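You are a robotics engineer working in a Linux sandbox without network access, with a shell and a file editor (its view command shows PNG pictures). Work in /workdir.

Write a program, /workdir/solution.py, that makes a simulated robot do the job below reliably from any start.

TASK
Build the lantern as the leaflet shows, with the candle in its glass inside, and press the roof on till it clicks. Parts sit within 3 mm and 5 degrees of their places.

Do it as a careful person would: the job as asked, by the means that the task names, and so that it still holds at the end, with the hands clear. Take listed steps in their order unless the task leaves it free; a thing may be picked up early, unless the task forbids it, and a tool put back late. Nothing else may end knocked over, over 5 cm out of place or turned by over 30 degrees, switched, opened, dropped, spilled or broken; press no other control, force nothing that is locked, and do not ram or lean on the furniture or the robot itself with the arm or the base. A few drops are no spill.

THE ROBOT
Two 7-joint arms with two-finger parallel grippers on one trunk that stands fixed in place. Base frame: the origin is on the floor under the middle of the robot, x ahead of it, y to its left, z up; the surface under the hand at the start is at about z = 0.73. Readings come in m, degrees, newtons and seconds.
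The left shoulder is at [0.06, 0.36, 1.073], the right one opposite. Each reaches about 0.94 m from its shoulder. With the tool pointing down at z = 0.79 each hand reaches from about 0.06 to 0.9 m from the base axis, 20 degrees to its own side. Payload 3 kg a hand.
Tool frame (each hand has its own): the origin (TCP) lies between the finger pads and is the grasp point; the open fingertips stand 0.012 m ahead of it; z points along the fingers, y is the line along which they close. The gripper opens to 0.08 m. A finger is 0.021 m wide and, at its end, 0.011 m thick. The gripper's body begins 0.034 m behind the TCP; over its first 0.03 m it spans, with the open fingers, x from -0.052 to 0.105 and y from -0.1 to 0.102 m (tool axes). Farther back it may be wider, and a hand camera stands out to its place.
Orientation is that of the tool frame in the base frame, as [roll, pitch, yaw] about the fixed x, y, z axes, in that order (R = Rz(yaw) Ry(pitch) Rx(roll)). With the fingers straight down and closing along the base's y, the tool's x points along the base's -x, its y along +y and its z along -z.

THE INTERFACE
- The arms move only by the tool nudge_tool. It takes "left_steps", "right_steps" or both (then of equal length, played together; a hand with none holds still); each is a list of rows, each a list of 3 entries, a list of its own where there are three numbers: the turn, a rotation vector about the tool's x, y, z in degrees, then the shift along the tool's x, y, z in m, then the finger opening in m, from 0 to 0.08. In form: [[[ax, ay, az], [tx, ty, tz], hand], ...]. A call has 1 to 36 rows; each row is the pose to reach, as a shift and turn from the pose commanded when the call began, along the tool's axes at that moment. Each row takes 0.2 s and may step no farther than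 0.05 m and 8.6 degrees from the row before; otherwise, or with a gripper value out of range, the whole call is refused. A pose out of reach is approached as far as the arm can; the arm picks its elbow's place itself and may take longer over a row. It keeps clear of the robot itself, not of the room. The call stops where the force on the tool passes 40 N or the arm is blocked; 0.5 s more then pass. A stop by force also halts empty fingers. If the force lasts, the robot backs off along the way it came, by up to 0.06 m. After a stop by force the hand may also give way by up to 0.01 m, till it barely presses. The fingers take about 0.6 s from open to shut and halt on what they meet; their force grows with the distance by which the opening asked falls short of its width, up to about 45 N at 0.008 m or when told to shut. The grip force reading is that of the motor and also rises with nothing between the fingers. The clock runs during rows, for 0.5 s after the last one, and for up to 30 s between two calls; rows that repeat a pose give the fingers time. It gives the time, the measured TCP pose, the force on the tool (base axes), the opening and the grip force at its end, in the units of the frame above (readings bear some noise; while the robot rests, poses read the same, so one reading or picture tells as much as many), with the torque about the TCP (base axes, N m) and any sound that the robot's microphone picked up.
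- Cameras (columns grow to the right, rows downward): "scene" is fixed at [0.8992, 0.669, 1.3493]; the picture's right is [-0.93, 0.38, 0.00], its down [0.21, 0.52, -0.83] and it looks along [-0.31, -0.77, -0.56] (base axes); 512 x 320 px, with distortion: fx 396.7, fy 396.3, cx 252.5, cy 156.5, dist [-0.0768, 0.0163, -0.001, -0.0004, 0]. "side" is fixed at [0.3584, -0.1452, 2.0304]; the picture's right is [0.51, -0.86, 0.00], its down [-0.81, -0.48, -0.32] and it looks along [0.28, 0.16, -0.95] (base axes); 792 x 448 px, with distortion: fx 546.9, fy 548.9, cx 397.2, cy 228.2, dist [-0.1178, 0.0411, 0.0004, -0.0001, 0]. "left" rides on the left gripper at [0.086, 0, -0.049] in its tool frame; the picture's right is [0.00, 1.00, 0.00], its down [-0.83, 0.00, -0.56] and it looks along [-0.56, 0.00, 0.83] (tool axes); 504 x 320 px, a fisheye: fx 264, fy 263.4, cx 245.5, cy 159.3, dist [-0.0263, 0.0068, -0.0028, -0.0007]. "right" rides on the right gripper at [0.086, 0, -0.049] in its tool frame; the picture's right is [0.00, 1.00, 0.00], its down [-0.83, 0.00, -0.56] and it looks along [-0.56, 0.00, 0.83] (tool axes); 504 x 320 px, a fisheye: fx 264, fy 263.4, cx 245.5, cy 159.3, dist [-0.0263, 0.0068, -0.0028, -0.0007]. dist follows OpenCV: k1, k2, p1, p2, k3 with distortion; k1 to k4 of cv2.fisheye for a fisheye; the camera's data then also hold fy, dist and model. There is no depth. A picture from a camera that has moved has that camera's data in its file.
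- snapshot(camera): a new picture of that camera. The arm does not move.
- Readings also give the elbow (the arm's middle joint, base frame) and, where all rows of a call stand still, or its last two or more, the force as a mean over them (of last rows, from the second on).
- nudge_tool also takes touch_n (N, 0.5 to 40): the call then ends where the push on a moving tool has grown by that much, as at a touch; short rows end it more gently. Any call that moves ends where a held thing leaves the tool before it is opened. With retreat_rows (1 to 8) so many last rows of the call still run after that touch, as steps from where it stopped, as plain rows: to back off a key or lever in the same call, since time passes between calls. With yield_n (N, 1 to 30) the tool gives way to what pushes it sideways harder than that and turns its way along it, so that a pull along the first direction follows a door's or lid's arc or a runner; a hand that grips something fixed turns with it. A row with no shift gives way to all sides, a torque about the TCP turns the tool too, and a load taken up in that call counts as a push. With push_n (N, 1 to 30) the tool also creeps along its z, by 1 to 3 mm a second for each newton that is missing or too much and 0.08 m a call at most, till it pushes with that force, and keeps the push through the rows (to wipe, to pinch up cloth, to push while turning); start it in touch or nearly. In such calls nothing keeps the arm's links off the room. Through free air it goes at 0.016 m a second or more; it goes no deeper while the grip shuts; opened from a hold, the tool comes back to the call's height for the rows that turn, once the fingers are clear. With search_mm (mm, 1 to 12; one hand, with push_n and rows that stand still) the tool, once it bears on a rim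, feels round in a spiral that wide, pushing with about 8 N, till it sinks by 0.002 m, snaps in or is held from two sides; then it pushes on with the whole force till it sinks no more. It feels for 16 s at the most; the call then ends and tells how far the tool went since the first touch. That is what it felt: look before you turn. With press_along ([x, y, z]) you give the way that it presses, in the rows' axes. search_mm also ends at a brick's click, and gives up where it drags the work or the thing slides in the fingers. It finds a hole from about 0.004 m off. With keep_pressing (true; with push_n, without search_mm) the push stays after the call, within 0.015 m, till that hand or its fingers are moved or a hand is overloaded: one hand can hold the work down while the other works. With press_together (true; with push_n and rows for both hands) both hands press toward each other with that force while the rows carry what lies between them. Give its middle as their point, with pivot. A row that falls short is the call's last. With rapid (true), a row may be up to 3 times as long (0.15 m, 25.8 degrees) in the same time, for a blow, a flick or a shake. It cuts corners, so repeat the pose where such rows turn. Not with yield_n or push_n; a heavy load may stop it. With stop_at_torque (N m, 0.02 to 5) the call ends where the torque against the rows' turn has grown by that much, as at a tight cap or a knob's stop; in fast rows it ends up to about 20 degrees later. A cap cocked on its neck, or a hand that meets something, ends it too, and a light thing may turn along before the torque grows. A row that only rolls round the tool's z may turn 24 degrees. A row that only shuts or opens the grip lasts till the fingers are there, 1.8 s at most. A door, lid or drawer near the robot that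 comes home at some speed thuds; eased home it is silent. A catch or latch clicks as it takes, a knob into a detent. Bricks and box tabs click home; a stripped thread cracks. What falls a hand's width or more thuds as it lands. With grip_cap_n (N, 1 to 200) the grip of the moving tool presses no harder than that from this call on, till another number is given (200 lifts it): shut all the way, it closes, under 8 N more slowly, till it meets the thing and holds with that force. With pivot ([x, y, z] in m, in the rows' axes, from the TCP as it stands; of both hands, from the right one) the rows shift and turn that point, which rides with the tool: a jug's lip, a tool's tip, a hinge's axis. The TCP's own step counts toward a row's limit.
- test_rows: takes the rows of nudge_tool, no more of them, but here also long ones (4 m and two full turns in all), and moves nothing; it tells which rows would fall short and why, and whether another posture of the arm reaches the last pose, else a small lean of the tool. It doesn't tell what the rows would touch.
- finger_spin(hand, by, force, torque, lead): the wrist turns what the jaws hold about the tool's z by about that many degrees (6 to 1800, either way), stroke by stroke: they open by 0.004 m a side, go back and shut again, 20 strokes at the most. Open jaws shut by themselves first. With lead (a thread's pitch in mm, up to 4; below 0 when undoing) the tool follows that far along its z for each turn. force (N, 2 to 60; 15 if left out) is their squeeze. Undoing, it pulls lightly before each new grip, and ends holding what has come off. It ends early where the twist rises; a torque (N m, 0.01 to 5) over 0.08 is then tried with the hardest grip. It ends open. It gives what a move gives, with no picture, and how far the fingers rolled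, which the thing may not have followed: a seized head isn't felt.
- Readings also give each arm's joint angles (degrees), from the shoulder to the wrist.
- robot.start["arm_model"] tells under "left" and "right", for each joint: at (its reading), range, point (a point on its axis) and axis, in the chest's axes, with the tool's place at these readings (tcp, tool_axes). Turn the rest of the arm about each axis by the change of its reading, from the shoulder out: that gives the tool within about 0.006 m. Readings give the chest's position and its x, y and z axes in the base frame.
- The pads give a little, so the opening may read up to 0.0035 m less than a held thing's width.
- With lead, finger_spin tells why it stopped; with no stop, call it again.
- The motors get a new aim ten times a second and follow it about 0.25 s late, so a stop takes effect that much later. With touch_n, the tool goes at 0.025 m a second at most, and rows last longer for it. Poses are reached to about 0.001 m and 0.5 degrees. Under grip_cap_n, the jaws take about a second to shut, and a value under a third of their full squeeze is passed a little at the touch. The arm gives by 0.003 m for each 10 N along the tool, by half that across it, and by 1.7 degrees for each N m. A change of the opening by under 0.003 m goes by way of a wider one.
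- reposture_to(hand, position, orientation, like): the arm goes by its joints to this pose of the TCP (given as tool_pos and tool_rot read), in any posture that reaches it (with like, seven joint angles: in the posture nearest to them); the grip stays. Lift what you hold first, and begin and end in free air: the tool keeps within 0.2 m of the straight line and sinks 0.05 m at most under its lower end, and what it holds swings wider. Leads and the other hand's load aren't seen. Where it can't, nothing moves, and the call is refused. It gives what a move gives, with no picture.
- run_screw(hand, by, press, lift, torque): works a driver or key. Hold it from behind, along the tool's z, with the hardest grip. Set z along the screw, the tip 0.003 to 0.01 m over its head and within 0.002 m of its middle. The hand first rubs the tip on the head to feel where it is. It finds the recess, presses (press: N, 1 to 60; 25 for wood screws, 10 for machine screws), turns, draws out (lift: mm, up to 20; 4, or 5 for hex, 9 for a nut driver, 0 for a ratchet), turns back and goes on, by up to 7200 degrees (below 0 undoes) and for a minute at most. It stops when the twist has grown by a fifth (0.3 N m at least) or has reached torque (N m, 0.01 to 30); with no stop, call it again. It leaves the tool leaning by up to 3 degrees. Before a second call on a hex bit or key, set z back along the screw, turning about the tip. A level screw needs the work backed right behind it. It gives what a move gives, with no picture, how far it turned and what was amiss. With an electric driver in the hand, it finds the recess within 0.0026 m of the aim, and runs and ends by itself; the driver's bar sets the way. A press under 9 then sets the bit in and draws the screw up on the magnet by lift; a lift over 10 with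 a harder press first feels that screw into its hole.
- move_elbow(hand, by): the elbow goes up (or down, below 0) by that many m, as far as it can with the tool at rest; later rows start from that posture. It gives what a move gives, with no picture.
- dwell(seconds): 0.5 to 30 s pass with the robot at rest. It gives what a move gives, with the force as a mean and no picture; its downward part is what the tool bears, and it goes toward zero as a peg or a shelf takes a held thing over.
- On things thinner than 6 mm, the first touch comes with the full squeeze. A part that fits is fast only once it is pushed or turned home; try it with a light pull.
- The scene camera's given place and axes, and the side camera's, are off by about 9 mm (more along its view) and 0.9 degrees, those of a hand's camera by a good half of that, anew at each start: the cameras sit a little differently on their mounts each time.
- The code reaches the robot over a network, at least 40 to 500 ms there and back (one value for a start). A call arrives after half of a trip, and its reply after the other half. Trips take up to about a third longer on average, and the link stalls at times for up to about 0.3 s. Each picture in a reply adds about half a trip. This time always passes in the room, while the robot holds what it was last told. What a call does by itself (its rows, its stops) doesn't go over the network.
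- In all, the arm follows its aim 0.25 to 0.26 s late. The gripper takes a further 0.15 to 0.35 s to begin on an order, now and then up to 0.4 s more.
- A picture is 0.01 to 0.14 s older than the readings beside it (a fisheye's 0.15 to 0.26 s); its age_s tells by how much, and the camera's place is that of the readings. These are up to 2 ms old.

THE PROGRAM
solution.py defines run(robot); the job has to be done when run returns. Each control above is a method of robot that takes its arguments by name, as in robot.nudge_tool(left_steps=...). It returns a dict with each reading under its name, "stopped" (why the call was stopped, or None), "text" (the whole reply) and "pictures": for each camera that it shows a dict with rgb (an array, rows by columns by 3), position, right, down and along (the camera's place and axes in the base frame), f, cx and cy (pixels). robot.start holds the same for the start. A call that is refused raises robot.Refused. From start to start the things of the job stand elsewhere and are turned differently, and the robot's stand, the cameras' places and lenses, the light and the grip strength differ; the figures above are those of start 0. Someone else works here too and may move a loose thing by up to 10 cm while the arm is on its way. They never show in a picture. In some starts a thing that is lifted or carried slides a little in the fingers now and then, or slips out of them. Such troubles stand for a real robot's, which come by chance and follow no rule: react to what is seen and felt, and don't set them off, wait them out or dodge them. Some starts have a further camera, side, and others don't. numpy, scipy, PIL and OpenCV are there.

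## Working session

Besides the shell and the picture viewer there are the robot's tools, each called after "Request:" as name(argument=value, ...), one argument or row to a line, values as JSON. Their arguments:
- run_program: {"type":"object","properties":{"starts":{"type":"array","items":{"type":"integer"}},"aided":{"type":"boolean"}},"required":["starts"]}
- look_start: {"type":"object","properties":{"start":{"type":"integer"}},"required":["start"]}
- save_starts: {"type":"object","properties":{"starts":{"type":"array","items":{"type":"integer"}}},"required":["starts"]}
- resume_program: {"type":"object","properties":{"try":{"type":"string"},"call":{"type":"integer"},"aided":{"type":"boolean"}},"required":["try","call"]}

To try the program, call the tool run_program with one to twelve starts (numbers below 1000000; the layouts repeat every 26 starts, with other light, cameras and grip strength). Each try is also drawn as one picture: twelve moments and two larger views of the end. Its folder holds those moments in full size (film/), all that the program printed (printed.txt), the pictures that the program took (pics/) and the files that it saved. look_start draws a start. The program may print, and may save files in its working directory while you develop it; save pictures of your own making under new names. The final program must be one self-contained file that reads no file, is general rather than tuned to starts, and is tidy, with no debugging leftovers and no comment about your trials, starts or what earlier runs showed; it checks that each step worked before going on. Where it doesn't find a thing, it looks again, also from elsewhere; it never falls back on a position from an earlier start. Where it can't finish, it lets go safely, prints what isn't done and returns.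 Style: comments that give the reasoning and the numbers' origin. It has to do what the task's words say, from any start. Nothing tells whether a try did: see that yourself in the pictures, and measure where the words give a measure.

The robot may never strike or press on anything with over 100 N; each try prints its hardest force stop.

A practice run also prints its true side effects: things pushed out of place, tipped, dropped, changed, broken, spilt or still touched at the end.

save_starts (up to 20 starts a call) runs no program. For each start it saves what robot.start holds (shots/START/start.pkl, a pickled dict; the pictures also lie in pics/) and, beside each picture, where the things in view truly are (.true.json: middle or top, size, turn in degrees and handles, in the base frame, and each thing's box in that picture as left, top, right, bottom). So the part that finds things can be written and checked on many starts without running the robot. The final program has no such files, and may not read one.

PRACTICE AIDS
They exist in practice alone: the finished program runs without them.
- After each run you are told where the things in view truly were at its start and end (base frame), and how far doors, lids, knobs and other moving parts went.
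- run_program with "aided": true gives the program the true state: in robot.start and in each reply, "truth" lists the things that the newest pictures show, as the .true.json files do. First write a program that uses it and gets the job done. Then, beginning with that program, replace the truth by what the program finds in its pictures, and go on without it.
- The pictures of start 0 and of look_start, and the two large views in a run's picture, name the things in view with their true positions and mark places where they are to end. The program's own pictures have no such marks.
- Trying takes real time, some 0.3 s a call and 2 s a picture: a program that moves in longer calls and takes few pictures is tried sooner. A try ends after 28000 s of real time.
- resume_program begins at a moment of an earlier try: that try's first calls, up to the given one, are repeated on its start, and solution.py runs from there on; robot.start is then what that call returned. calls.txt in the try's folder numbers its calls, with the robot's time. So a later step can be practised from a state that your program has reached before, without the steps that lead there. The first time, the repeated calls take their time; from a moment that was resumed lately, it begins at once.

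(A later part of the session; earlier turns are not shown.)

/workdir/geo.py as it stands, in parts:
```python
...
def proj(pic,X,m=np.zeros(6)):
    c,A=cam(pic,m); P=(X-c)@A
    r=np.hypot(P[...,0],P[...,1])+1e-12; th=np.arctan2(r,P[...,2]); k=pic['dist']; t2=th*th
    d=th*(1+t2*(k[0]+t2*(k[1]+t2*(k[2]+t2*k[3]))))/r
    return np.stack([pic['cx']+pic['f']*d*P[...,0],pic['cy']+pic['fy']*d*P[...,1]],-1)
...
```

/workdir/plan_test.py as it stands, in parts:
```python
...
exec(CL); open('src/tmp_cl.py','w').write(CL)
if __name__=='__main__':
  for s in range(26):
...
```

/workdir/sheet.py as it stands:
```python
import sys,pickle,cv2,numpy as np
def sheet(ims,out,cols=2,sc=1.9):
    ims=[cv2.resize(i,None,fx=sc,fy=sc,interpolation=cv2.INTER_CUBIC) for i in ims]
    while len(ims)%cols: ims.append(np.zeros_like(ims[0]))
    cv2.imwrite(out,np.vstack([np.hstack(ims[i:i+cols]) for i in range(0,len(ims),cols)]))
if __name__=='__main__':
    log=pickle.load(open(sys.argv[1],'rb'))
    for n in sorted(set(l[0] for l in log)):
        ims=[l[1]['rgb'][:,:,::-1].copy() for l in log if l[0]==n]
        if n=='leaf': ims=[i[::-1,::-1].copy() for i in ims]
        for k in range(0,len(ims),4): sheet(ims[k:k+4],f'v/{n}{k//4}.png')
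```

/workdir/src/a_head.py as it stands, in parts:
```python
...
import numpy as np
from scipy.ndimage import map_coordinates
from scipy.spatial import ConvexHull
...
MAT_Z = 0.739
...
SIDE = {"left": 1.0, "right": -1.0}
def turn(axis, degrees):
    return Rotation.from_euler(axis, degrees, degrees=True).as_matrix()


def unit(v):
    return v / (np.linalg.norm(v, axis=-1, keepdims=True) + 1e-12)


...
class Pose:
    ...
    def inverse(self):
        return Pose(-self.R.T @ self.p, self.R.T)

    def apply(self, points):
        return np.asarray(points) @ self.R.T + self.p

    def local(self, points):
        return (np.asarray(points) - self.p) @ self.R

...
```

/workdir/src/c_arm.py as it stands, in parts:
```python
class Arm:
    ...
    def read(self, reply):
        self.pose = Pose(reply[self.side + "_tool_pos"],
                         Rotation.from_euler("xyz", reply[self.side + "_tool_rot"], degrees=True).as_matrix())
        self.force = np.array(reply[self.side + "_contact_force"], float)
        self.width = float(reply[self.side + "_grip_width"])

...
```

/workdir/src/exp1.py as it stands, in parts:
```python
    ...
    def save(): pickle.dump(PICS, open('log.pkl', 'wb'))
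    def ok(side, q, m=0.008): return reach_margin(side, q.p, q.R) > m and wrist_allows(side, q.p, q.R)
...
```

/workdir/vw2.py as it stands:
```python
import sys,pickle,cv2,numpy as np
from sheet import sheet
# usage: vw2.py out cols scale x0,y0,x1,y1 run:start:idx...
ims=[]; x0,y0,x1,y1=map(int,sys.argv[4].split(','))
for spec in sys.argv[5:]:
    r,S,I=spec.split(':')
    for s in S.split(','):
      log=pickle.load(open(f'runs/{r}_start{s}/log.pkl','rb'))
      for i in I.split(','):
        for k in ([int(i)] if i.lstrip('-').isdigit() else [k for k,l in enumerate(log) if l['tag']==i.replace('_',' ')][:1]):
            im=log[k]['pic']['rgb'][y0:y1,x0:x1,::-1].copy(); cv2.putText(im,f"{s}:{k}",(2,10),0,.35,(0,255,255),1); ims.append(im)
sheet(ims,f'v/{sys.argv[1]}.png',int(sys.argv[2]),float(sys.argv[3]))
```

View /workdir/v/a.png

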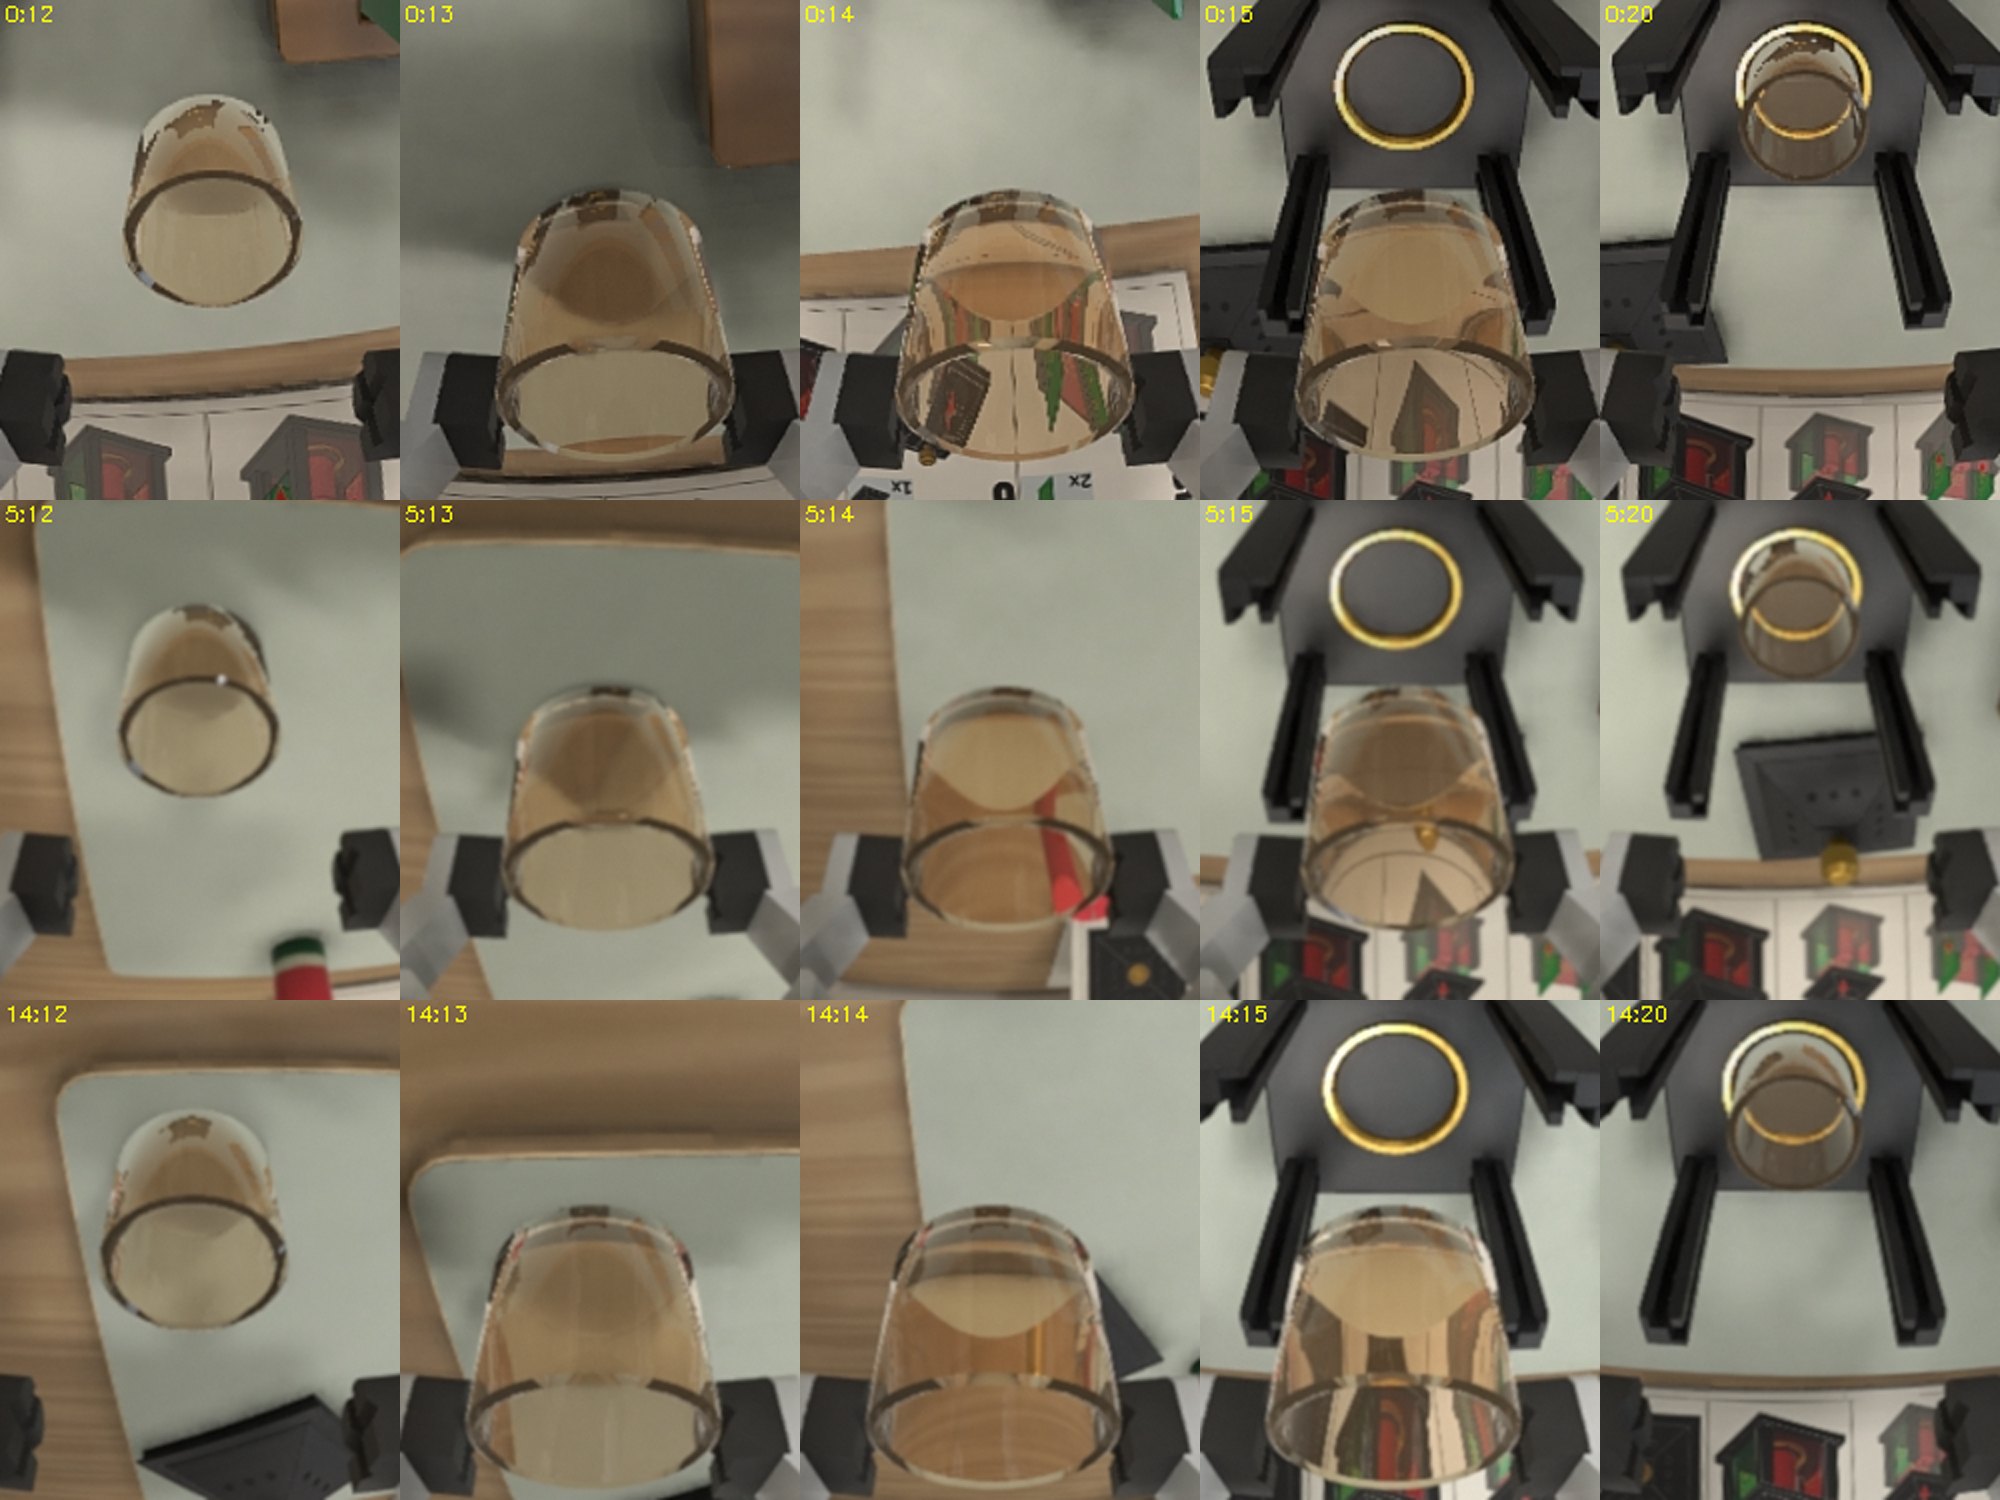

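```bash
cd /workdir; cat > colst.py <<'E'
exec(open('src/a_head.py').read())
import pickle,glob,geo
np.set_printoptions(suppress=True,linewidth=200,precision=2)
from collections import defaultdict
S=defaultdict(list)
for d in sorted(glob.glob('runs/009_start*')):
    log=pickle.load(open(d+'/log.pkl','rb')); row=''
    T={}
    for l in log[:4]:
        for t in l['truth']: T[t['name'].split()[-1]]=np.array(t['centre'])
    F=T['frame']
    for k,l in enumerate(log[:12]):
        def col(P):
            uv=geo.proj(l['pic'],np.array(P)); ok=(uv[:,0]>5)&(uv[:,0]<498)&(uv[:,1]>3)&(uv[:,1]<230)
            if ok.sum()<len(P)*.5: return None
            uv=uv[ok].round().astype(int); return np.median(l['pic']['rgb'][uv[:,1],uv[:,0]],0)
        g=np.random.rand(200,2)-.5
        m=col(np.c_[F[0]+.055+g[:,0]*.3,F[1]+g[:,1]*.5,np.full(200,.739)])
        if m is None: continue
        if k in(0,1,2,3,6,10): row+=f"{l['side'][0]}{m.astype(int)} "
        for n,P in dict(wood=np.c_[F[0]+.23+g[:,0]*.02,F[1]+g[:,1]*.5,np.full(200,.73)],deck=np.c_[F[0]+g[:,0]*.02,F[1]+g[:,1]*.02,np.full(200,.751)],
            candle=np.c_[T['candle'][:2]+g*.02,np.full(200,.794)],glass=np.c_[T['glass'][:2]+g*.025,np.full(200,.779)],roof=np.c_[T['roof'][:2]+g*.08,np.full(200,.75)],
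            knob=np.c_[T['roof'][:2]+g*.012,np.full(200,.797)],
            green=np.c_[F[0]+.035+g[:,0]*.06,np.full(200,F[1]+.137),.8+g[:,1]*.05],red=np.c_[F[0]+.035+g[:,0]*.06,np.full(200,F[1]+.287),.81+g[:,1]*.03]).items():
            c=col(P)
            if c is not None: q=(c+1)/m; S[n].append([q[1],np.log(q[0]/q[1]),np.log(q[2]/q[1])])
        S['mat'].append([m[1],np.log(m[0]/m[1]),np.log(m[2]/m[1])])
    print(d[-7:],row)
for n,v in S.items(): print(n,len(v),*np.percentile(v,[2,10,50,90,98],axis=0).T)
E
python colst.py
```

```text
_start0 r[182 184 167] r[180 185 167] l[164 161 146] l[146 144 131] l[143 140 126] r[160 162 147] 
start10 r[168 166 152] r[145 147 134] l[189 187 169] l[177 174 157] l[177 173 156] r[136 131 121] 
start12 r[172 173 161] r[141 141 132] l[207 209 193] l[179 177 165] l[157 159 144] r[143 143 134] 
start13 r[144 144 128] r[142 141 127] l[184 187 171] l[165 169 154] l[157 160 147] r[160 162 145] 
start14 r[184 189 172] r[172 176 161] l[181 182 164] l[187 187 170] l[157 157 143] r[169 173 156] 
start15 r[195 195 177] r[181 182 166] l[205 201 178] l[212 204 182] l[184 178 158] r[182 181 163] 
start17 r[166 172 161] r[148 149 141] l[199 178 153] l[185 165 142] l[173 156 134] r[167 172 162] 
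start21 r[162 160 147] r[170 171 159] l[207 214 201] l[174 180 169] l[165 171 161] r[176 173 160] 
_start3 r[197 198 185] r[171 171 160] l[205 201 185] l[200 197 180] l[174 171 150] r[174 169 158] 
_start4 r[198 200 180] r[180 183 167] l[204 208 190] l[193 195 179] l[186 187 171] r[176 177 160] 
_start5 r[165 167 151] r[168 169 153] l[174 171 152] l[177 175 154] l[169 168 150] r[168 162 146] 
_start7 r[153 152 135] r[134 134 119] l[169 166 149] l[164 163 145] l[154 153 136] r[148 146 129] 
wood 94 [0.58 0.62 0.68 0.94 1.04] [-0.    0.06  0.2   0.21  0.22] [-0.21 -0.2  -0.18 -0.02  0.01]
deck 144 [0.32 0.36 0.43 0.55 0.58] [-0.02 -0.    0.02  0.04  0.05] [0.05 0.06 0.07 0.09 0.11]
candle 63 [0.35 0.37 0.41 0.55 0.71] [0.33 0.83 1.08 1.19 1.23] [0.03 0.11 0.17 0.2  0.22]
glass 75 [0.68 0.76 0.9  1.02 1.07] [0.03 0.07 0.09 0.12 0.21] [-0.23 -0.16 -0.14 -0.11 -0.04]
roof 87 [0.29 0.31 0.35 0.4  0.44] [-0.01  0.01  0.03  0.06  0.07] [-0.04  0.01  0.06  0.08  0.1 ]
knob 62 [0.41 0.51 0.74 0.99 1.16] [0.05 0.09 0.22 0.26 0.29] [-0.78 -0.72 -0.63 -0.2   0.01]
green 96 [0.42 0.44 0.49 0.61 0.65] [-0.75 -0.66 -0.35 -0.07 -0.03] [-0.66 -0.63 -0.52 -0.2  -0.15]
mat 144 [138.08 145.3  169.25 193.05 208.14] [-0.03 -0.02  0.    0.03  0.11] [-0.15 -0.12 -0.1  -0.07 -0.06]
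red 60 [0.14 0.16 0.18 0.45 0.58] [0.32 0.42 1.41 1.48 1.53] [-0.3  -0.14  0.05  0.09  0.1 ]
```

```bash
cd /workdir; cat > src/b_see.py <<'E'
MOUNT = Pose([0.086, 0.0, -0.049], turn("y", -34.2) @ turn("z", 90))


def block(xs, ys, zs):
    return np.array(list(itertools.product(xs, ys, zs)), float)


def circle(radius, z, n=40):
    a = np.arange(n) * 2 * math.pi / n
    return np.column_stack([radius * np.cos(a), radius * np.sin(a), np.full(n, z)])


def turned(*profile):
    return np.vstack([circle(r, z) for r, z in profile])


def squared(*profile):
    return np.vstack([block((-h, h), (-h, h), (z,)) for h, z in profile])


POSTS = [block((0.032 * i, 0.046 * i), (0.032 * j, 0.046 * j), (0.0115, 0.102)) for i in (-1, 1) for j in (-1, 1)]
SHAPES = {
    "frame": [("dark", squared((0.052, 0.0), (0.052, 0.0115)))] + [("dark", post) for post in POSTS],
    "glass": [("amber", turned((0.021, 0.0), (0.022, 0.040)))],
    "candle": [("red", turned((0.017, 0.018), (0.017, 0.055)))],
    "red": [("red", block((-0.0355, 0.0355), (-0.0015, 0.0015), (0.0, 0.089)))],
    "green": [("green", block((-0.0355, 0.0355), (-0.0015, 0.0015), (0.0, 0.089)))],
    "roof": [("dark", squared((0.052, 0.0), (0.052, 0.007), (0.042, 0.012))),
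             ("dark", squared((0.042, 0.012), (0.013, 0.038))),
             ("brass", turned((0.0105, 0.046), (0.0105, 0.060), (0.008, 0.062)))],
}
RIM = (0.0195, 0.022, 0.040)
CONTRAST = {"dark": 0.12, "rim": 0.12, "red": 0.15, "green": 0.08, "amber": 0.06, "brass": 0.15}


class View:
    def __init__(self, eye, picture, tool, opening):
        self.eye, self.lens, self.tool = eye, picture, tool
        self.fingers = [tool.apply(np.vstack([block((-0.012, 0.012), (s * (opening / 2 + a), s * (opening / 2 + b)), (z,))
                                              for a, b, z in piece]))
                        for s in (-1, 1) for piece in ([(0.0, 0.015, 0.013), (0.0, 0.017, -0.01)],
                                                       [(0.0, 0.017, -0.008), (0.012, 0.045, -0.034)])]
        rgb = picture["rgb"].astype(np.float32)
        if eye.cast is None:
            eye.cast = self.mat_colour(rgb)
        rgb /= eye.cast
        r, g, b = rgb.transpose(2, 0, 1)
        grey = (abs(r - g) < 0.04 * g) & (abs(b - g) < 0.04 * g)
        r, g, b = rgb.transpose(2, 0, 1) / (np.percentile(g[grey], 70) if grey.mean() > 0.05 else 170.0)
        amber = (r - b) / (r + b + 0.1)
        self.light = g
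        self.channels = {"dark": -np.minimum(g, 1.3) ** 2.2, "rim": -np.minimum(g, 1.2), "red": (r - g) / (r + g + 0.1),
                         "green": (g - r) / (r + g + 0.1), "amber": np.minimum(amber, 0.2), "brass": amber}

    def mat_colour(self, rgb):
        u, v, seen = self.pixels(block(np.arange(0.62, 0.88, 0.01), np.arange(-0.3, 0.3, 0.01), (MAT_Z,)) - self.pose.p)
        c = rgb[v[seen].astype(int), u[seen].astype(int)]
        c = c[c[:, 1] > 0.75 * np.percentile(c[:, 1], 80)]
        warm = c[:, 0] / c[:, 2]
        c = np.median(c[warm < 1.1 * np.percentile(warm, 20)], 0)
        return c / c[1]

    @property
    def pose(self):
        return self.tool @ self.eye.mount

    def pixels(self, rays):
        x, y, z = np.moveaxis(rays @ self.pose.R, -1, 0)
        r = np.hypot(x, y) + 1e-12
        angle = np.arctan2(r, z)
        scale = angle / r * np.polyval([*self.lens["dist"][::-1], 1.0], angle ** 2)
        u, v = self.lens["cx"] + self.lens["f"] * scale * x, self.lens["cy"] + self.lens["fy"] * scale * y
        rows, columns = self.lens["rgb"].shape[:2]
        return u, v, (angle < 1.0) & (u > 1) & (u < columns - 2) & (v > 1) & (v < rows - 2)


def outline(vertices, eye):
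    rays = vertices - eye
    ahead = unit(unit(rays).mean(0))
    a = unit(np.cross(ahead, [0.31, 0.57, 0.76]))
    flat = rays @ np.column_stack([a, np.cross(ahead, a)]) / np.maximum(rays @ ahead, 1e-4)[:, None]
    loop = vertices[cv2.convexHull(flat.astype(np.float32), returnPoints=False)[:, 0]]
    normals = unit(np.cross(loop - eye, np.roll(loop, -1, 0) - eye))
    return loop, normals * -np.sign(normals @ ahead)[:, None]


def covers(vertices, eye, rays, margin):
    return (rays @ outline(vertices, eye)[1].T).max(-1) < margin


def contour(name, pose, view, others):
    eye, pixel = view.pose.p, 1 / view.lens["f"]
    pieces = [(colour, pose.apply(vertices)) for colour, vertices in SHAPES[name]]
    curves = [(colour, vertices, 1.0) for colour, vertices in pieces]
    if name == "glass" and pose.local(eye)[2] > RIM[2] + 0.01:
        curves += [("rim", pose.apply(circle(r, RIM[2])), sign) for r, sign in ((RIM[0], -1.0), (RIM[1], 1.0))]
    for colour, vertices, sign in curves:
        loop, normals = outline(vertices, eye)
        ends = np.roll(loop, -1, 0)
        run = np.r_[0, np.cumsum(np.linalg.norm(unit(ends - eye) - unit(loop - eye), axis=1))]
        at = np.arange(0.5 * pixel, run[-1], 3 * pixel)
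        k = np.searchsorted(run, at) - 1
        t = (at - run[k]) / (run[k + 1] - run[k])
        near, far = np.linalg.norm(loop[k] - eye, axis=1), np.linalg.norm(ends[k] - eye, axis=1)
        t = t * near / (t * near + (1 - t) * far)
        points, normals = loop[k] + t[:, None] * (ends[k] - loop[k]), sign * normals[k]
        rays, distance = unit(points - eye), np.linalg.norm(points - eye, axis=1)
        keep = view.pixels(rays)[2]
        for other, body in pieces:
            if body is not vertices and colour != "rim" and (other == colour or colour == "dark"):
                keep &= ~covers(body, eye, rays + 2 * pixel * normals, 0.0) & ~covers(body, eye, rays, -0.3 * pixel)
        for other, body in others + [("dark", finger) for finger in view.fingers]:
            hides = (distance > np.linalg.norm(body.mean(0) - eye)) | (other == colour) | (colour in ("dark", "rim"))
            keep &= ~(hides & covers(body, eye, rays, 2.5 * pixel))
        yield colour, points[keep], normals[keep]


def profiles(name, pose, view, others, window):
    eye, f = view.pose.p, view.lens["f"]
    s = np.arange(-window - 1, window + 1.25, 0.5)
    found = []
    for colour, points, normals in contour(name, pose, view, others):
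        u, v, _ = view.pixels(unit(points - eye)[:, None] + s[:, None] / f * normals[:, None])
        values = map_coordinates(view.channels[colour], [v, u], order=1, mode="nearest")
        found.append((points, normals * f / np.linalg.norm(points - eye, axis=1)[:, None],
                      (values[:, :-4] - values[:, 4:]) / CONTRAST[colour]))
    return [np.concatenate(column) for column in zip(*found)]


def peaks(steps, window):
    s = np.linspace(-window, window, steps.shape[1])
    a, b, c = steps[:, :-2], steps[:, 1:-1], steps[:, 2:]
    merit = np.where((b >= a) & (b > c), np.sqrt(np.maximum(b, 0)), 0) * np.exp(-0.5 * (s[1:-1] / window) ** 2)
    i, k = np.arange(len(steps)), merit.argmax(1)
    a, b, c = a[i, k], b[i, k], c[i, k]
    return s[k + 1] + 0.25 * np.clip((a - c) / np.minimum(a - 2 * b + c, -1e-9), -1, 1), np.where(merit[i, k] > 0, np.clip(b, 0, 1), 0)


def lever(points, normals, axes):
    return np.hstack([normals @ axes.R, np.cross(points - axes.p, normals) @ axes.R])


def moved(pose, axes, twist):
    return axes @ Pose(twist[:3], Rotation.from_rotvec(twist[3:]).as_matrix()) @ axes.inverse() @ pose


def fit(name, start, views, others, spread, axes=None, eyes=()):
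    axes = axes or start
    sigma = np.r_[np.array(spread[:3]) / 1000, np.radians(spread[3:]), ([0.005] * 3 + [0.012] * 3) * len(eyes)]
    mounts, x = [eye.mount for eye in eyes], np.zeros(len(sigma))
    if not eyes:
        points, normals, steps = (np.concatenate(c) for c in zip(*(profiles(name, start, v, others, 24) for v in views)))
        if len(points) < 12:
            return start, 0.0
        J, steps = lever(points, normals, axes), np.pad(np.tanh(np.maximum(steps, 0)), ((0, 0), (1, 1)))
        random = np.random.default_rng(0)
        pool = random.normal(size=(600, 6)) * 1.3
        for blur, scatter in ((4.0, 0.3), (2.0, 0.12), (1.0, 0.05), (0.5, 0.0)):
            table = gaussian_filter1d(steps, blur, axis=1)
            k = np.clip(np.rint(2 * (pool * sigma) @ J.T).astype(int) + 49, 0, 98)
            score = table[np.arange(len(J)), k].mean(1) - 0.002 * (pool ** 2).sum(1)
            best = pool[np.argsort(-score)[:20]]
            pool = np.vstack([best, np.repeat(best, 20, 0) + scatter * random.normal(size=(400, 6))])
        x = best[0] * sigma
    for window in (14, 10, 7, 5, 3, 2, 2) if eyes else (3, 2, 2):
        pose, rows, offsets, weights = moved(start, axes, x[:6]), [], [], []
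        for view in views:
            points, normals, steps = profiles(name, pose, view, others, window)
            offset, weight = peaks(steps, window)
            rows.append(np.hstack([lever(points, normals, axes)]
                                  + [-lever(points, normals, view.pose) * (view.eye is eye) for eye in eyes]))
            offsets.append(offset)
            weights.append(weight)
        J, offset, weight = np.concatenate(rows), np.concatenate(offsets), np.concatenate(weights)
        step = np.zeros(len(x))
        for _ in range(6):
            w = weight / (1 + ((offset - J @ step) / (0.25 * window)) ** 2)
            step = np.linalg.solve(J.T @ (J * w[:, None]) + np.diag(sigma ** -2), J.T @ (w * offset) - x / sigma ** 2)
        x += step
        for i, eye in enumerate(eyes):
            eye.mount = mounts[i] @ moved(Pose(), Pose(), x[6 + 6 * i:12 + 6 * i])
    return moved(start, axes, x[:6]), float(np.sum(weight * (abs(offset - J @ step) < 1.0)) / (len(J) + 5))
E
sed -i 's/from scipy.ndimage import map_coordinates/from scipy.ndimage import gaussian_filter1d, map_coordinates/' src/a_head.py
cat > off.py <<'E'
import os; os.environ['OMP_NUM_THREADS']='1'; os.environ['OPENBLAS_NUM_THREADS']='1'
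exec(open('src/a_head.py').read()+open('src/b_see.py').read())
import pickle,glob,sys,time
from sheet import sheet
np.set_printoptions(suppress=True,linewidth=200,precision=2)
class Eye:
    def __init__(s): s.mount=MOUNT; s.cast=None
def load(d):
    log=pickle.load(open(d+'/log.pkl','rb')); E={s:Eye() for s in SIDE}; V=[]
    for l in log:
        p,R,w=l['tools'][l['side']]; v=View(E[l['side']],l['pic'],Pose(p,R),w); v.tag=l['tag']; v.truth=l.get('truth'); v.side=l['side']; v.tools=l['tools']; V.append(v)
    return E,V
def tp(t): return Pose([t['centre'][0],t['centre'][1],t['centre'][2]-t['size'][2]/2],turn('z',t['yaw']))
def truth(v,n): return [tp(t) for t in v.truth if t['name'].endswith(n)]
def bodies(*L): return [(c,p.apply(b)) for n,p in L for c,b in SHAPES[n]]
def draw(v,L,others=[],sc=3,box=None,fingers=False):
    im=cv2.resize(v.lens['rgb'][:,:,::-1],None,fx=sc,fy=sc,interpolation=cv2.INTER_CUBIC)
    U=[]
    for n,p in L:
        for c,P,N in contour(n,p,v,others):
            u,w,_=v.pixels(P-v.pose.p); U+=list(zip(u,w))
            for a,b in zip(u,w): cv2.circle(im,(int(((a+.5)*sc-.5)*16),int(((b+.5)*sc-.5)*16)),16,(255,255,0),-1,shift=4)
    if fingers:
        for f in v.fingers:
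            u,w,_=v.pixels(outline(f,v.pose.p)[0]-v.pose.p); cv2.polylines(im,[(np.c_[u,w]*sc).astype(np.int32)],True,(255,0,255),1)
    if box:
        c=np.mean(U,0) if U else (250,160); x=int(np.clip(c[0]-box/2,0,504-box))*sc; y=int(np.clip(c[1]-box/2,0,320-box))*sc; im=im[y:y+box*sc,x:x+box*sc].copy()
    return im
def calib(E,V,F):
    return fit('frame',F,[v for v in V if v.tag=='calib'],[],(8,8,.1,.01,.01,5),eyes=list(E.values()))
def mstr(e):
    d=MOUNT.inverse()@e.mount; return f"{d.p*1e3} {Rotation.from_matrix(d.R).as_rotvec(degrees=True)}"
E
cat > t1.py <<'E'
exec(open('off.py').read())
for d in sorted(glob.glob('runs/009_start*')):
    E,V=load(d); F=truth(V[6],'frame')[0]; F.p[2]=MAT_Z; t=time.time()
    G,q=calib(E,V,Pose(F.p+[.004,-.003,0],turn('z',3)))
    print(d[-7:],(G.p-F.p)*1e3,round(G.yaw,2),round(q,2),round(time.time()-t,1),mstr(E['left']),mstr(E['right']))
    pickle.dump(({s:e.mount.__dict__ for s,e in E.items()},G.__dict__),open(d+'/cal.pkl','wb'))
E
python t1.py
```

```text
_start0 [-0.03 -0.1  -0.  ] -0.13 0.89 1.8 [-3.83  1.8   0.23] [ 0.81 -0.17  0.12] [ 0.12  1.25 -3.56] [ 0.22 -0.1  -0.14]
start10 [-0.14 -0.04  0.  ] -0.31 0.95 1.8 [-3.47 -2.44  0.88] [ 0.5  -0.14  0.38] [ 3.41  1.63 -3.64] [ 0.63  0.01 -0.38]
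start12 [ 0.04  0.08 -0.  ] -0.03 0.94 1.8 [ 0.96 -1.4  -8.49] [-0.02 -0.03 -0.36] [3.95 1.99 1.36] [ 0.18 -0.43 -0.33]
start13 [-0.1   0.03  0.  ] 0.09 0.94 2.2 [ 5.99 -1.47  8.61] [ 0.62  0.05 -0.09] [-4.72  5.8  -2.65] [-0.25  0.07  0.06]
start14 [-0.   -0.12  0.  ] -0.55 0.95 2.3 [ 1.75 -0.97 -7.11] [0.27 0.18 0.17] [ 0.17 -1.33  7.71] [ 0.37 -0.19 -0.04]
start15 [ 0.09  0.06 -0.  ] 0.07 0.96 2.2 [-1.76  5.44 -6.91] [ 0.19 -0.   -0.19] [-4.53  3.7   3.8 ] [0.22 0.11 0.45]
start17 [-0.02 -0.02 -0.  ] 0.05 0.89 1.3 [ -1.64   4.   -13.76] [ 0.7  -0.34 -0.41] [ 0.53 -0.17  0.2 ] [-0.28  0.18  0.11]
start21 [0.07 0.12 0.01] -0.07 0.93 1.8 [ 3.57 -2.55 15.  ] [ 0.69 -0.16 -0.03] [ 3.2  -1.95  2.72] [0.67 0.47 0.06]
_start3 [-0.02 -0.    0.  ] -0.09 0.94 2.2 [ 0.24  0.04 -2.72] [ 0.14  0.17 -0.39] [2.31 1.83 4.57] [0.61 0.02 0.18]
_start4 [-0.1   0.08 -0.  ] -0.19 0.94 1.4 [-4.92 -3.32  1.53] [1.13 0.22 0.1 ] [-1.83  3.15 -6.62] [0.43 0.02 0.2 ]
_start5 [-0.15 -0.05 -0.  ] 0.02 0.89 2.1 [-3.39  3.98  0.59] [0.18 0.33 0.27] [ -3.84   0.13 -12.68] [-0.09  0.38  0.33]
_start7 [-0.06  0.   -0.  ] 0.11 0.89 1.4 [-1.62  3.64  3.45] [0.63 0.53 0.28] [ 1.6   0.73 -7.13] [0.67 0.07 0.36]
```

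```bash
cd /workdir; sed -i 's/(\[0.005\] \* 3 + \[0.012\] \* 3)/[0.004, 0.004, 0.008, 0.008, 0.008, 0.008]/' src/b_see.py
cat >> off.py <<'E'
def calib(E,V,F):
    return fit('frame',F,[v for v in V if v.tag in('calib','survey')],[],(8,8,.1,.01,.01,5),eyes=list(E.values()))
def loadc(d):
    E,V=load(d); m,G=pickle.load(open(d+'/cal.pkl','rb'))
    for s in E: E[s].mount=Pose(**m[s])
    return E,V,Pose(**G)
def tag(V,t): return [v for v in V if v.tag==t]
def nearest(L,p): return min(L,key=lambda q:np.linalg.norm(q.p-p))
E
python t1.py | cut -c1-150
cat > t2.py <<'E'
exec(open('off.py').read())
E,V,F=loadc('runs/009_start12'); ims=[]
for t,n,k in(('glass hover','glass','glass'),('glass lifted','glass','glass'),('candle hover','candle','candle'),('candle lifted','candle','candle'),('roof hover','roof','roof'),('roof lifted','roof','roof'),('pane hover','red','pane'),('pane above','red','pane')):
    v=tag(V,t)[0]; P=nearest(truth(v,k),v.tool.p); ims.append(draw(v,[(n,P)],box=250,sc=2,fingers=True))
sheet(ims,'v/a.png',4,1)
E
python t2.py
```

```text
_start0 [-0.06 -0.1   0.04] -0.07 0.87 2.1 [-4.45  0.62  0.37] [ 0.5  -0.02 -0.03] [ 0.79 -0.13 -3.18] [-0.12 -0.26 -0.08]
start10 [-0.14 -0.07  0.04] -0.12 0.91 2.1 [-4.42 -3.58  1.14] [0.19 0.11 0.23] [ 3.45  0.58 -3.38] [ 0.37 -0.   -0.53]
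start12 [0.03 0.1  0.04] -0.05 0.91 2.0 [ 0.53 -2.88 -8.25] [-0.4   0.07 -0.39] [4.86 0.67 1.54] [-0.16 -0.66 -0.28]
start13 [-0.11  0.04  0.04] -0.11 0.91 2.0 [ 6.17 -2.92  8.92] [ 0.21 -0.01  0.01] [-3.71  4.81 -2.56] [-0.5  -0.19  0.26]
start14 [-0.   -0.14  0.04] -0.04 0.93 2.0 [ 0.07 -2.02 -6.92] [ 0.01  0.6  -0.3 ] [-0.76 -2.58  8.03] [ 0.03  0.07 -0.41]
start15 [0.08 0.04 0.03] -0.04 0.95 2.0 [-1.85  4.71 -6.86] [ 0.01  0.01 -0.11] [-3.94  2.89  3.94] [ 0.   -0.05  0.57]
start17 [-0.03 -0.02  0.03] -0.04 0.88 2.0 [ -1.77   2.98 -13.77] [ 0.45 -0.31 -0.39] [ 1.02 -1.29  0.48] [-0.56  0.06  0.25]
start21 [0.05 0.11 0.04] -0.03 0.92 2.0 [ 3.22 -3.43 15.14] [ 0.44 -0.08 -0.13] [ 3.61 -2.86  2.86] [0.43 0.37 0.09]
_start3 [-0.03  0.01  0.04] -0.05 0.91 2.0 [-0.47 -1.44 -2.44] [-0.25  0.34 -0.51] [2.98 0.57 4.82] [ 0.28 -0.15  0.21]
_start4 [-0.12  0.08  0.03] -0.05 0.93 1.9 [-5.67 -3.69  1.57] [ 1.01  0.41 -0.07] [-1.37  2.23 -6.43] [ 0.19 -0.08  0.16]
_start5 [-0.15 -0.06  0.03] -0.06 0.87 1.9 [-3.52  2.76  0.84] [-0.12  0.36  0.28] [ -3.1   -1.27 -12.34] [-0.42  0.22  0.46]
_start7 [-0.06 -0.04  0.04] 0.0 0.89 2.4 [-2.16  2.11  3.81] [0.22 0.66 0.3 ] [ 2.59 -1.62 -6.67] [ 0.13 -0.17  0.53]
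```

View /workdir/v/a.png

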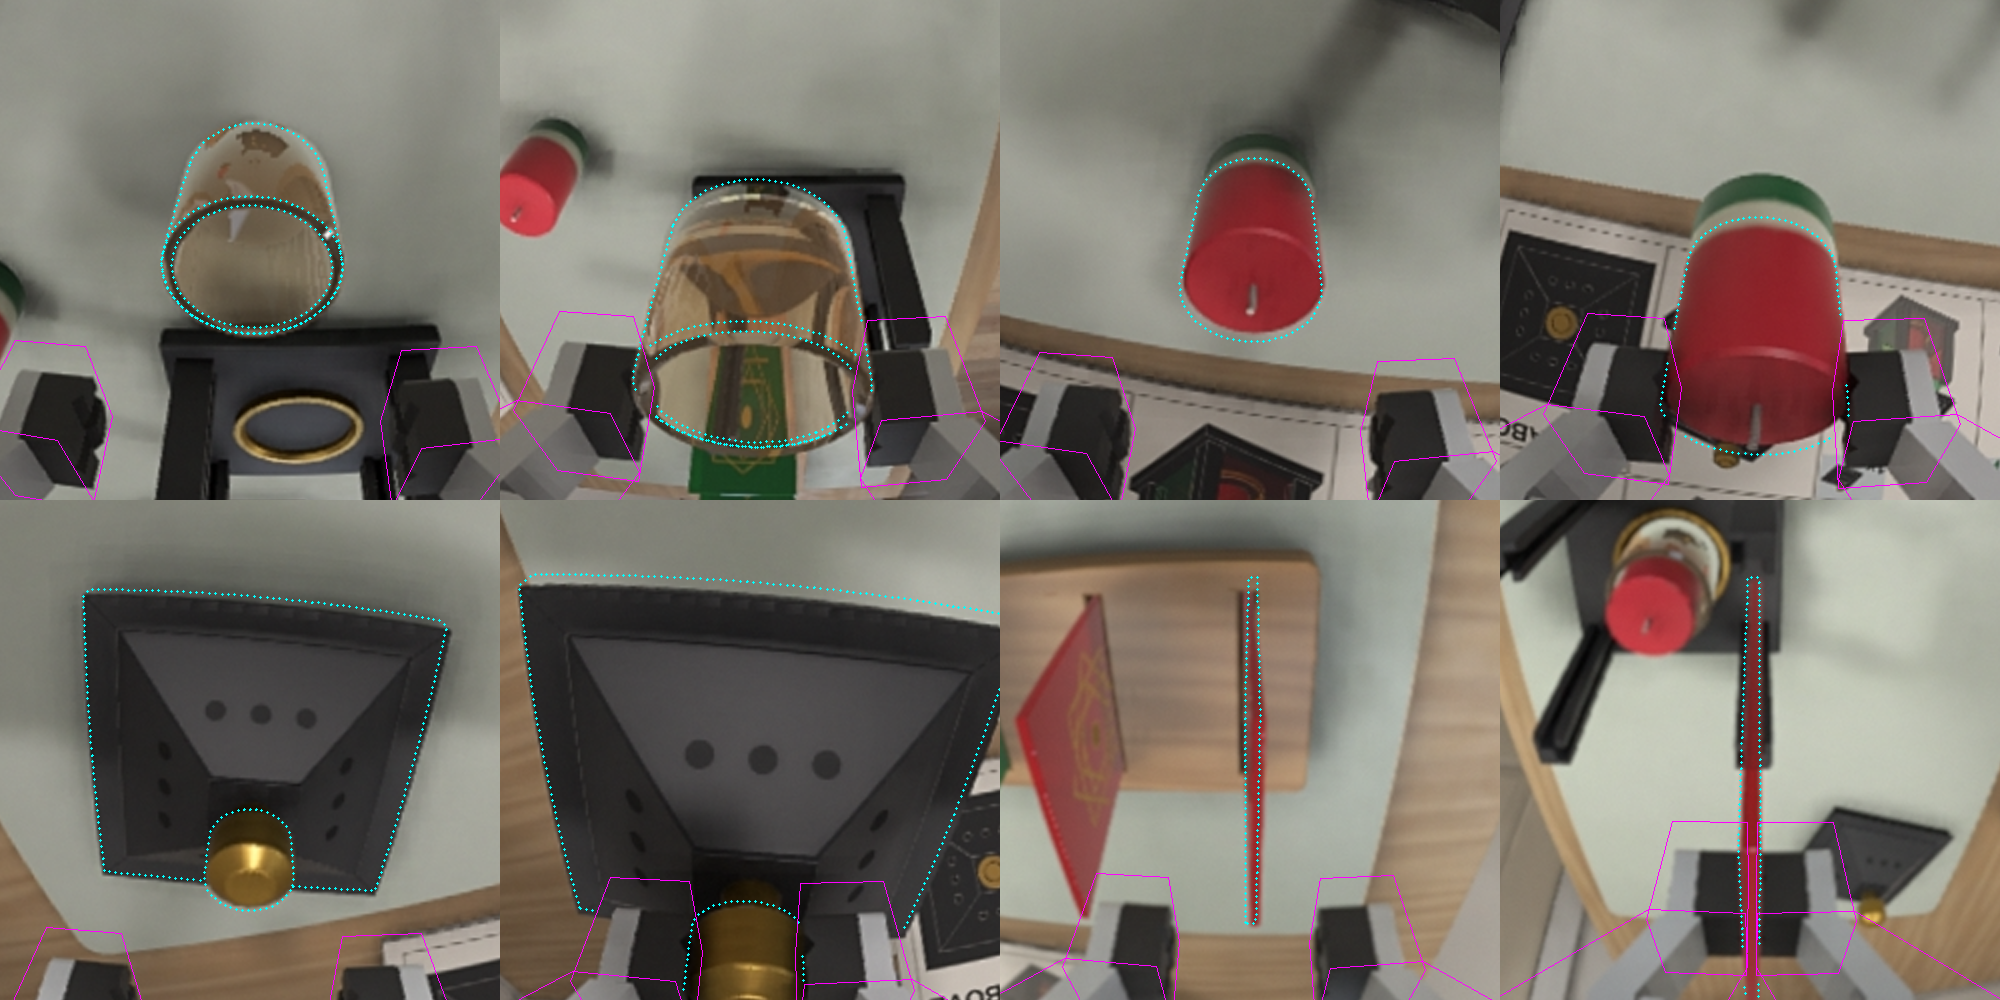

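```bash
cd /workdir; cat > shp.py <<'E'
exec(open('off.py').read())
def edges(name,pose,v,others,window=3,colour=None):
    P,N,st=profiles(name,pose,v,others,window); o,w=peaks(st,window); ok=w>.6
    e=v.pose.p; r=unit(unit(P-e)+o[:,None]/v.lens['f']*unit(N))[ok]
    return r@v.pose.R, pose.local(P[ok])
def sdist(pieces,pose,cam,rc):
    r=rc@cam.R.T
    return 264*np.min([(r@outline(pose.apply(b),cam.p)[1].T).max(1) for c,b in pieces],0)
def frame_shape(t):
    a,zb,ri,ro,zt,ro2,ch=t[:7]
    return [('dark',squared((a-ch,0),(a,ch),(a,zb-ch),(a-ch,zb)))]+[('dark',np.vstack([block((ri*i,ro*i),(ri*j,ro*j),(zb,zt-.004)),block((ri*i,ro2*i),(ri*j,ro2*j),(zt,))])) for i in(-1,1) for j in(-1,1)]
def gn(res,x,sig,it=3):
    x0=x.copy()
    for _ in range(it):
        r=res(x); J=np.stack([(res(x+np.eye(len(x))[k]*2e-5)-r)/2e-5 for k in range(len(x))],1)
        w=1/(1+(r/.4)**2); x=x-np.linalg.solve(J.T@(J*w[:,None])+np.diag(sig**-2),J.T@(w*r)+(x-x0)/sig**2)
    return x,res(x)
if __name__=='__main__':
  ALL=[]
  for d in sorted(glob.glob('runs/009_start*'))[int(sys.argv[1])::2][:4]:
    E,V,F=loadc(d); t=np.array([.052,.0115,.032,.046,.102,.045,.0005]); SHAPES['frame']=frame_shape(t)
    U=[v for v in V if v.tag in('survey','calib','glass above','glass low')]
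    M=[edges('frame',F,v,bodies(*[('glass',p) for p in truth(v,'glass')],*[('roof',p) for p in truth(v,'roof')],*[('red',p) for p in truth(v,'pane')])) for v in U]
    def res(x):
        S=frame_shape(x); G=moved(F,F,np.r_[x[7:9],0,0,0,x[9]]); out=[]
        for v,(r,_) in zip(U,M):
            k=10+7*(v.side=='right')
            if len(r): out.append(sdist(S,G,v.pose@moved(Pose(),Pose(),x[k:k+6]),r)-x[k+6]*1e3)
        return np.concatenate(out)
    x,r=gn(res,np.r_[t,np.zeros(17)],np.full(24,.005))
    print(d[-7:],x[:7]*1e3,'L',x[10:13]*1e3,np.degrees(x[13:16]),round(x[16]*1e3,2),'R',x[17:20]*1e3,np.degrees(x[20:23]),round(x[23]*1e3,2),np.median(abs(r)).round(3))
    ALL.append(np.c_[np.vstack([p for _,p in M]),r])
  np.save(f'v/res{sys.argv[1]}.npy',np.vstack(ALL))
E
python shp.py 0 & python shp.py 1; wait
python - <<'E'
import numpy as np
A=np.vstack([np.load(f'/workdir/v/res{i}.npy') for i in(0,1)]); A[:,:3]=abs(A[:,:3])*1e3
a=A[:,:2].min(1); b=A[:,:2].max(1); z=A[:,2]
from collections import defaultdict
D=defaultdict(list)
for i in range(len(A)): D[(int(round(b[i])), int(round(a[i])) if b[i]<47 and 13<z[i]<97 else int(a[i]//12)*12, int(z[i]//20)*20 if 13<z[i]<97 else int(round(z[i])))].append(A[i,3])
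for k in sorted(D):
    if len(D[k])>150: print(k,len(D[k]),np.percentile(D[k],[25,50,75]).round(2),end=' | ')
E
```

```text
start10 [ 51.83  14.86  32.19  45.96 102.17  45.16   3.41] L [ 0.54 -0.7   0.67] [-0.18 -0.13  0.01] 0.11 R [-0.52 -0.73  0.61] [-0.19  0.13 -0.05] 0.13 0.146
start13 [ 51.9   15.92  32.12  45.98 102.88  45.15   4.08] L [0.28 0.03 0.1 ] [-0.07 -0.06  0.03] 0.05 R [-0.68 -0.    0.52] [-0.08  0.18 -0.04] 0.04 0.134
start15 [ 51.89  13.06  32.18  46.   101.25  45.25   2.6 ] L [ 0.54 -1.48  1.46] [-0.23 -0.13  0.01] 0.09 R [-0.32 -1.34  1.29] [-0.2   0.08 -0.01] 0.08 0.125
start21 [ 51.9   15.49  32.19  46.02 102.57  45.26   3.67] L [ 0.32 -0.57  0.36] [-0.21 -0.09  0.08] 0.05 R [-0.39 -0.44  0.3 ] [-0.17  0.08 -0.05] 0.09 0.139
_start0 [ 51.91  15.18  32.15  46.   102.43  45.22   3.54] L [ 0.03 -0.27  0.43] [-0.11 -0.01  0.05] 0.07 R [-0.42 -0.38  0.42] [-0.12  0.11 -0.05] 0.04 0.161
start12 [ 51.87  16.    32.08  45.97 103.28  45.07   3.72] L [0.6  0.24 0.06] [-0.07 -0.15  0.04] 0.01 R [-0.73  0.44  0.15] [-0.01  0.17 -0.04] -0.0 0.157
start14 [ 51.85  14.17  32.22  46.01 101.91  45.28   2.88] L [ 0.58 -0.93  0.76] [-0.22 -0.14  0.05] 0.09 R [-0.25 -0.82  0.37] [-0.19  0.07  0.  ] 0.14 0.153
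start17 [ 51.99  15.22  32.14  45.99 102.54  45.12   3.83] L [ 0.64 -0.04  0.69] [-0.05 -0.14  0.03] 0.07 R [-0.57 -0.25  0.53] [-0.09  0.14 -0.04] 0.05 0.148
(32, 32, 40) 286 [-0.11  0.01  0.13] | (32, 32, 60) 569 [-0.11 -0.    0.12] | (32, 32, 80) 709 [-0.11  0.01  0.13] | (45, 24, 102) 637 [-0.16  0.    0.15] | (45, 36, 102) 1316 [-0.1   0.03  0.19] | (46, 24, 98) 182 [-0.14  0.02  0.16] | (46, 32, 20) 958 [-0.15  0.01  0.16] | (46, 32, 40) 1281 [-0.13  0.01  0.14] | (46, 32, 60) 1237 [-0.15 -0.01  0.13] | (46, 32, 80) 1076 [-0.15 -0.    0.13] | (46, 36, 98) 290 [-0.14 -0.02  0.16] | (46, 46, 20) 491 [-0.1   0.02  0.14] | (46, 46, 40) 831 [-0.13 -0.01  0.11] | (46, 46, 60) 1041 [-0.13 -0.01  0.12] | (46, 46, 80) 1012 [-0.15 -0.03  0.12] | (52, 0, 0) 538 [-0.11  0.02  0.17] | (52, 0, 1) 632 [-0.12  0.05  0.19] | (52, 0, 11) 1203 [-0.09  0.04  0.18] | (52, 12, 0) 525 [-0.12  0.02  0.16] | (52, 12, 1) 660 [-0.14  0.02  0.16] | (52, 12, 11) 1234 [-0.11  0.02  0.16] | (52, 24, 0) 525 [-0.13  0.    0.14] | (52, 24, 1) 641 [-0.15  0.01  0.16] | (52, 24, 11) 1065 [-0.13  0.02  0.16] | (52, 36, 0) 485 [-0.14  0.01  0.16] | (52, 36, 1) 708 [-0.15 -0.02  0.13] | (52, 36, 11) 969 [-0.11  0.03  0.19] | (52, 48, 0) 178 [-0.24 -0.07  0.07] | (52, 48, 1) 240 [-0.25 -0.1   0.1 ] | (52, 48, 11) 375 [-0.36 -0.12  0.06] | 
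```

```bash
cd /workdir; python - <<'E'
import re
s=open('shp.py').read()
s=s.replace("a,zb,ri,ro,zt,ro2,ch=t[:7]","a,zb,ri,ro,z1,ro2,ch=t[:7]; zt=.102")
s=s.replace("squared((a-ch,0),(a,ch),(a,zb-ch),(a-ch,zb))","np.vstack([block((-a,a),(ch-a,a-ch),(z1,zb)),block((ch-a,a-ch),(-a,a),(z1,zb))])")
s=s.replace("t=np.array([.052,.0115,.032,.046,.102,.045,.0005])","t=np.array([.052,.0115,.032,.046,.003,.045,.001])")
open('shp.py','w').write(s)
E
python shp.py 0 & python shp.py 1; wait; python vw2.py a 2 4 90,40,330,140 009:12,15:glass_low,11
```

```text
start10 [51.94 11.13 32.18 45.96  3.71 45.17  1.43] L [ 0.52 -0.78  0.82] [-0.18 -0.13  0.02] 0.1 R [-0.53 -0.83  0.75] [-0.19  0.13 -0.05] 0.12 0.139
start13 [51.91 11.   32.11 45.94  3.54 45.13  1.27] L [ 0.28 -0.43  0.91] [-0.07 -0.07  0.02] 0.07 R [-0.67 -0.49  1.3 ] [-0.09  0.18 -0.03] 0.06 0.13
start15 [52.04 10.98 32.19 46.04  3.65 45.28  1.32] L [ 0.51 -1.07  0.74] [-0.23 -0.12  0.03] 0.07 R [-0.32 -0.88  0.6 ] [-0.18  0.08 -0.02] 0.07 0.118
start21 [51.95 11.24 32.18 46.01  3.56 45.26  1.3 ] L [ 0.32 -0.93  0.87] [-0.24 -0.1   0.07] 0.05 R [-0.4  -0.77  0.81] [-0.18  0.08 -0.05] 0.08 0.132
_start0 [52.   11.12 32.14 45.99  3.68 45.23  1.22] L [ 0.02 -0.49  0.78] [-0.12 -0.01  0.04] 0.07 R [-0.44 -0.65  0.79] [-0.14  0.12 -0.05] 0.04 0.152
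start12 [51.9  11.06 32.05 45.92  3.1  45.04  1.25] L [ 0.63 -0.55  1.28] [-0.1  -0.16  0.03] 0.01 R [-0.75 -0.25  1.3 ] [-0.03  0.18 -0.02] 0.01 0.159
start14 [51.94 11.23 32.21 46.01  3.47 45.28  1.27] L [ 0.54 -0.77  0.72] [-0.2  -0.13  0.05] 0.09 R [-0.27 -0.75  0.3 ] [-0.18  0.07 -0.  ] 0.13 0.147
start17 [52.04 10.79 32.12 45.97  3.64 45.11  1.46] L [ 0.67 -0.37  1.21] [-0.07 -0.14  0.02] 0.07 R [-0.58 -0.56  1.03] [-0.1   0.14 -0.03] 0.04 0.138
```

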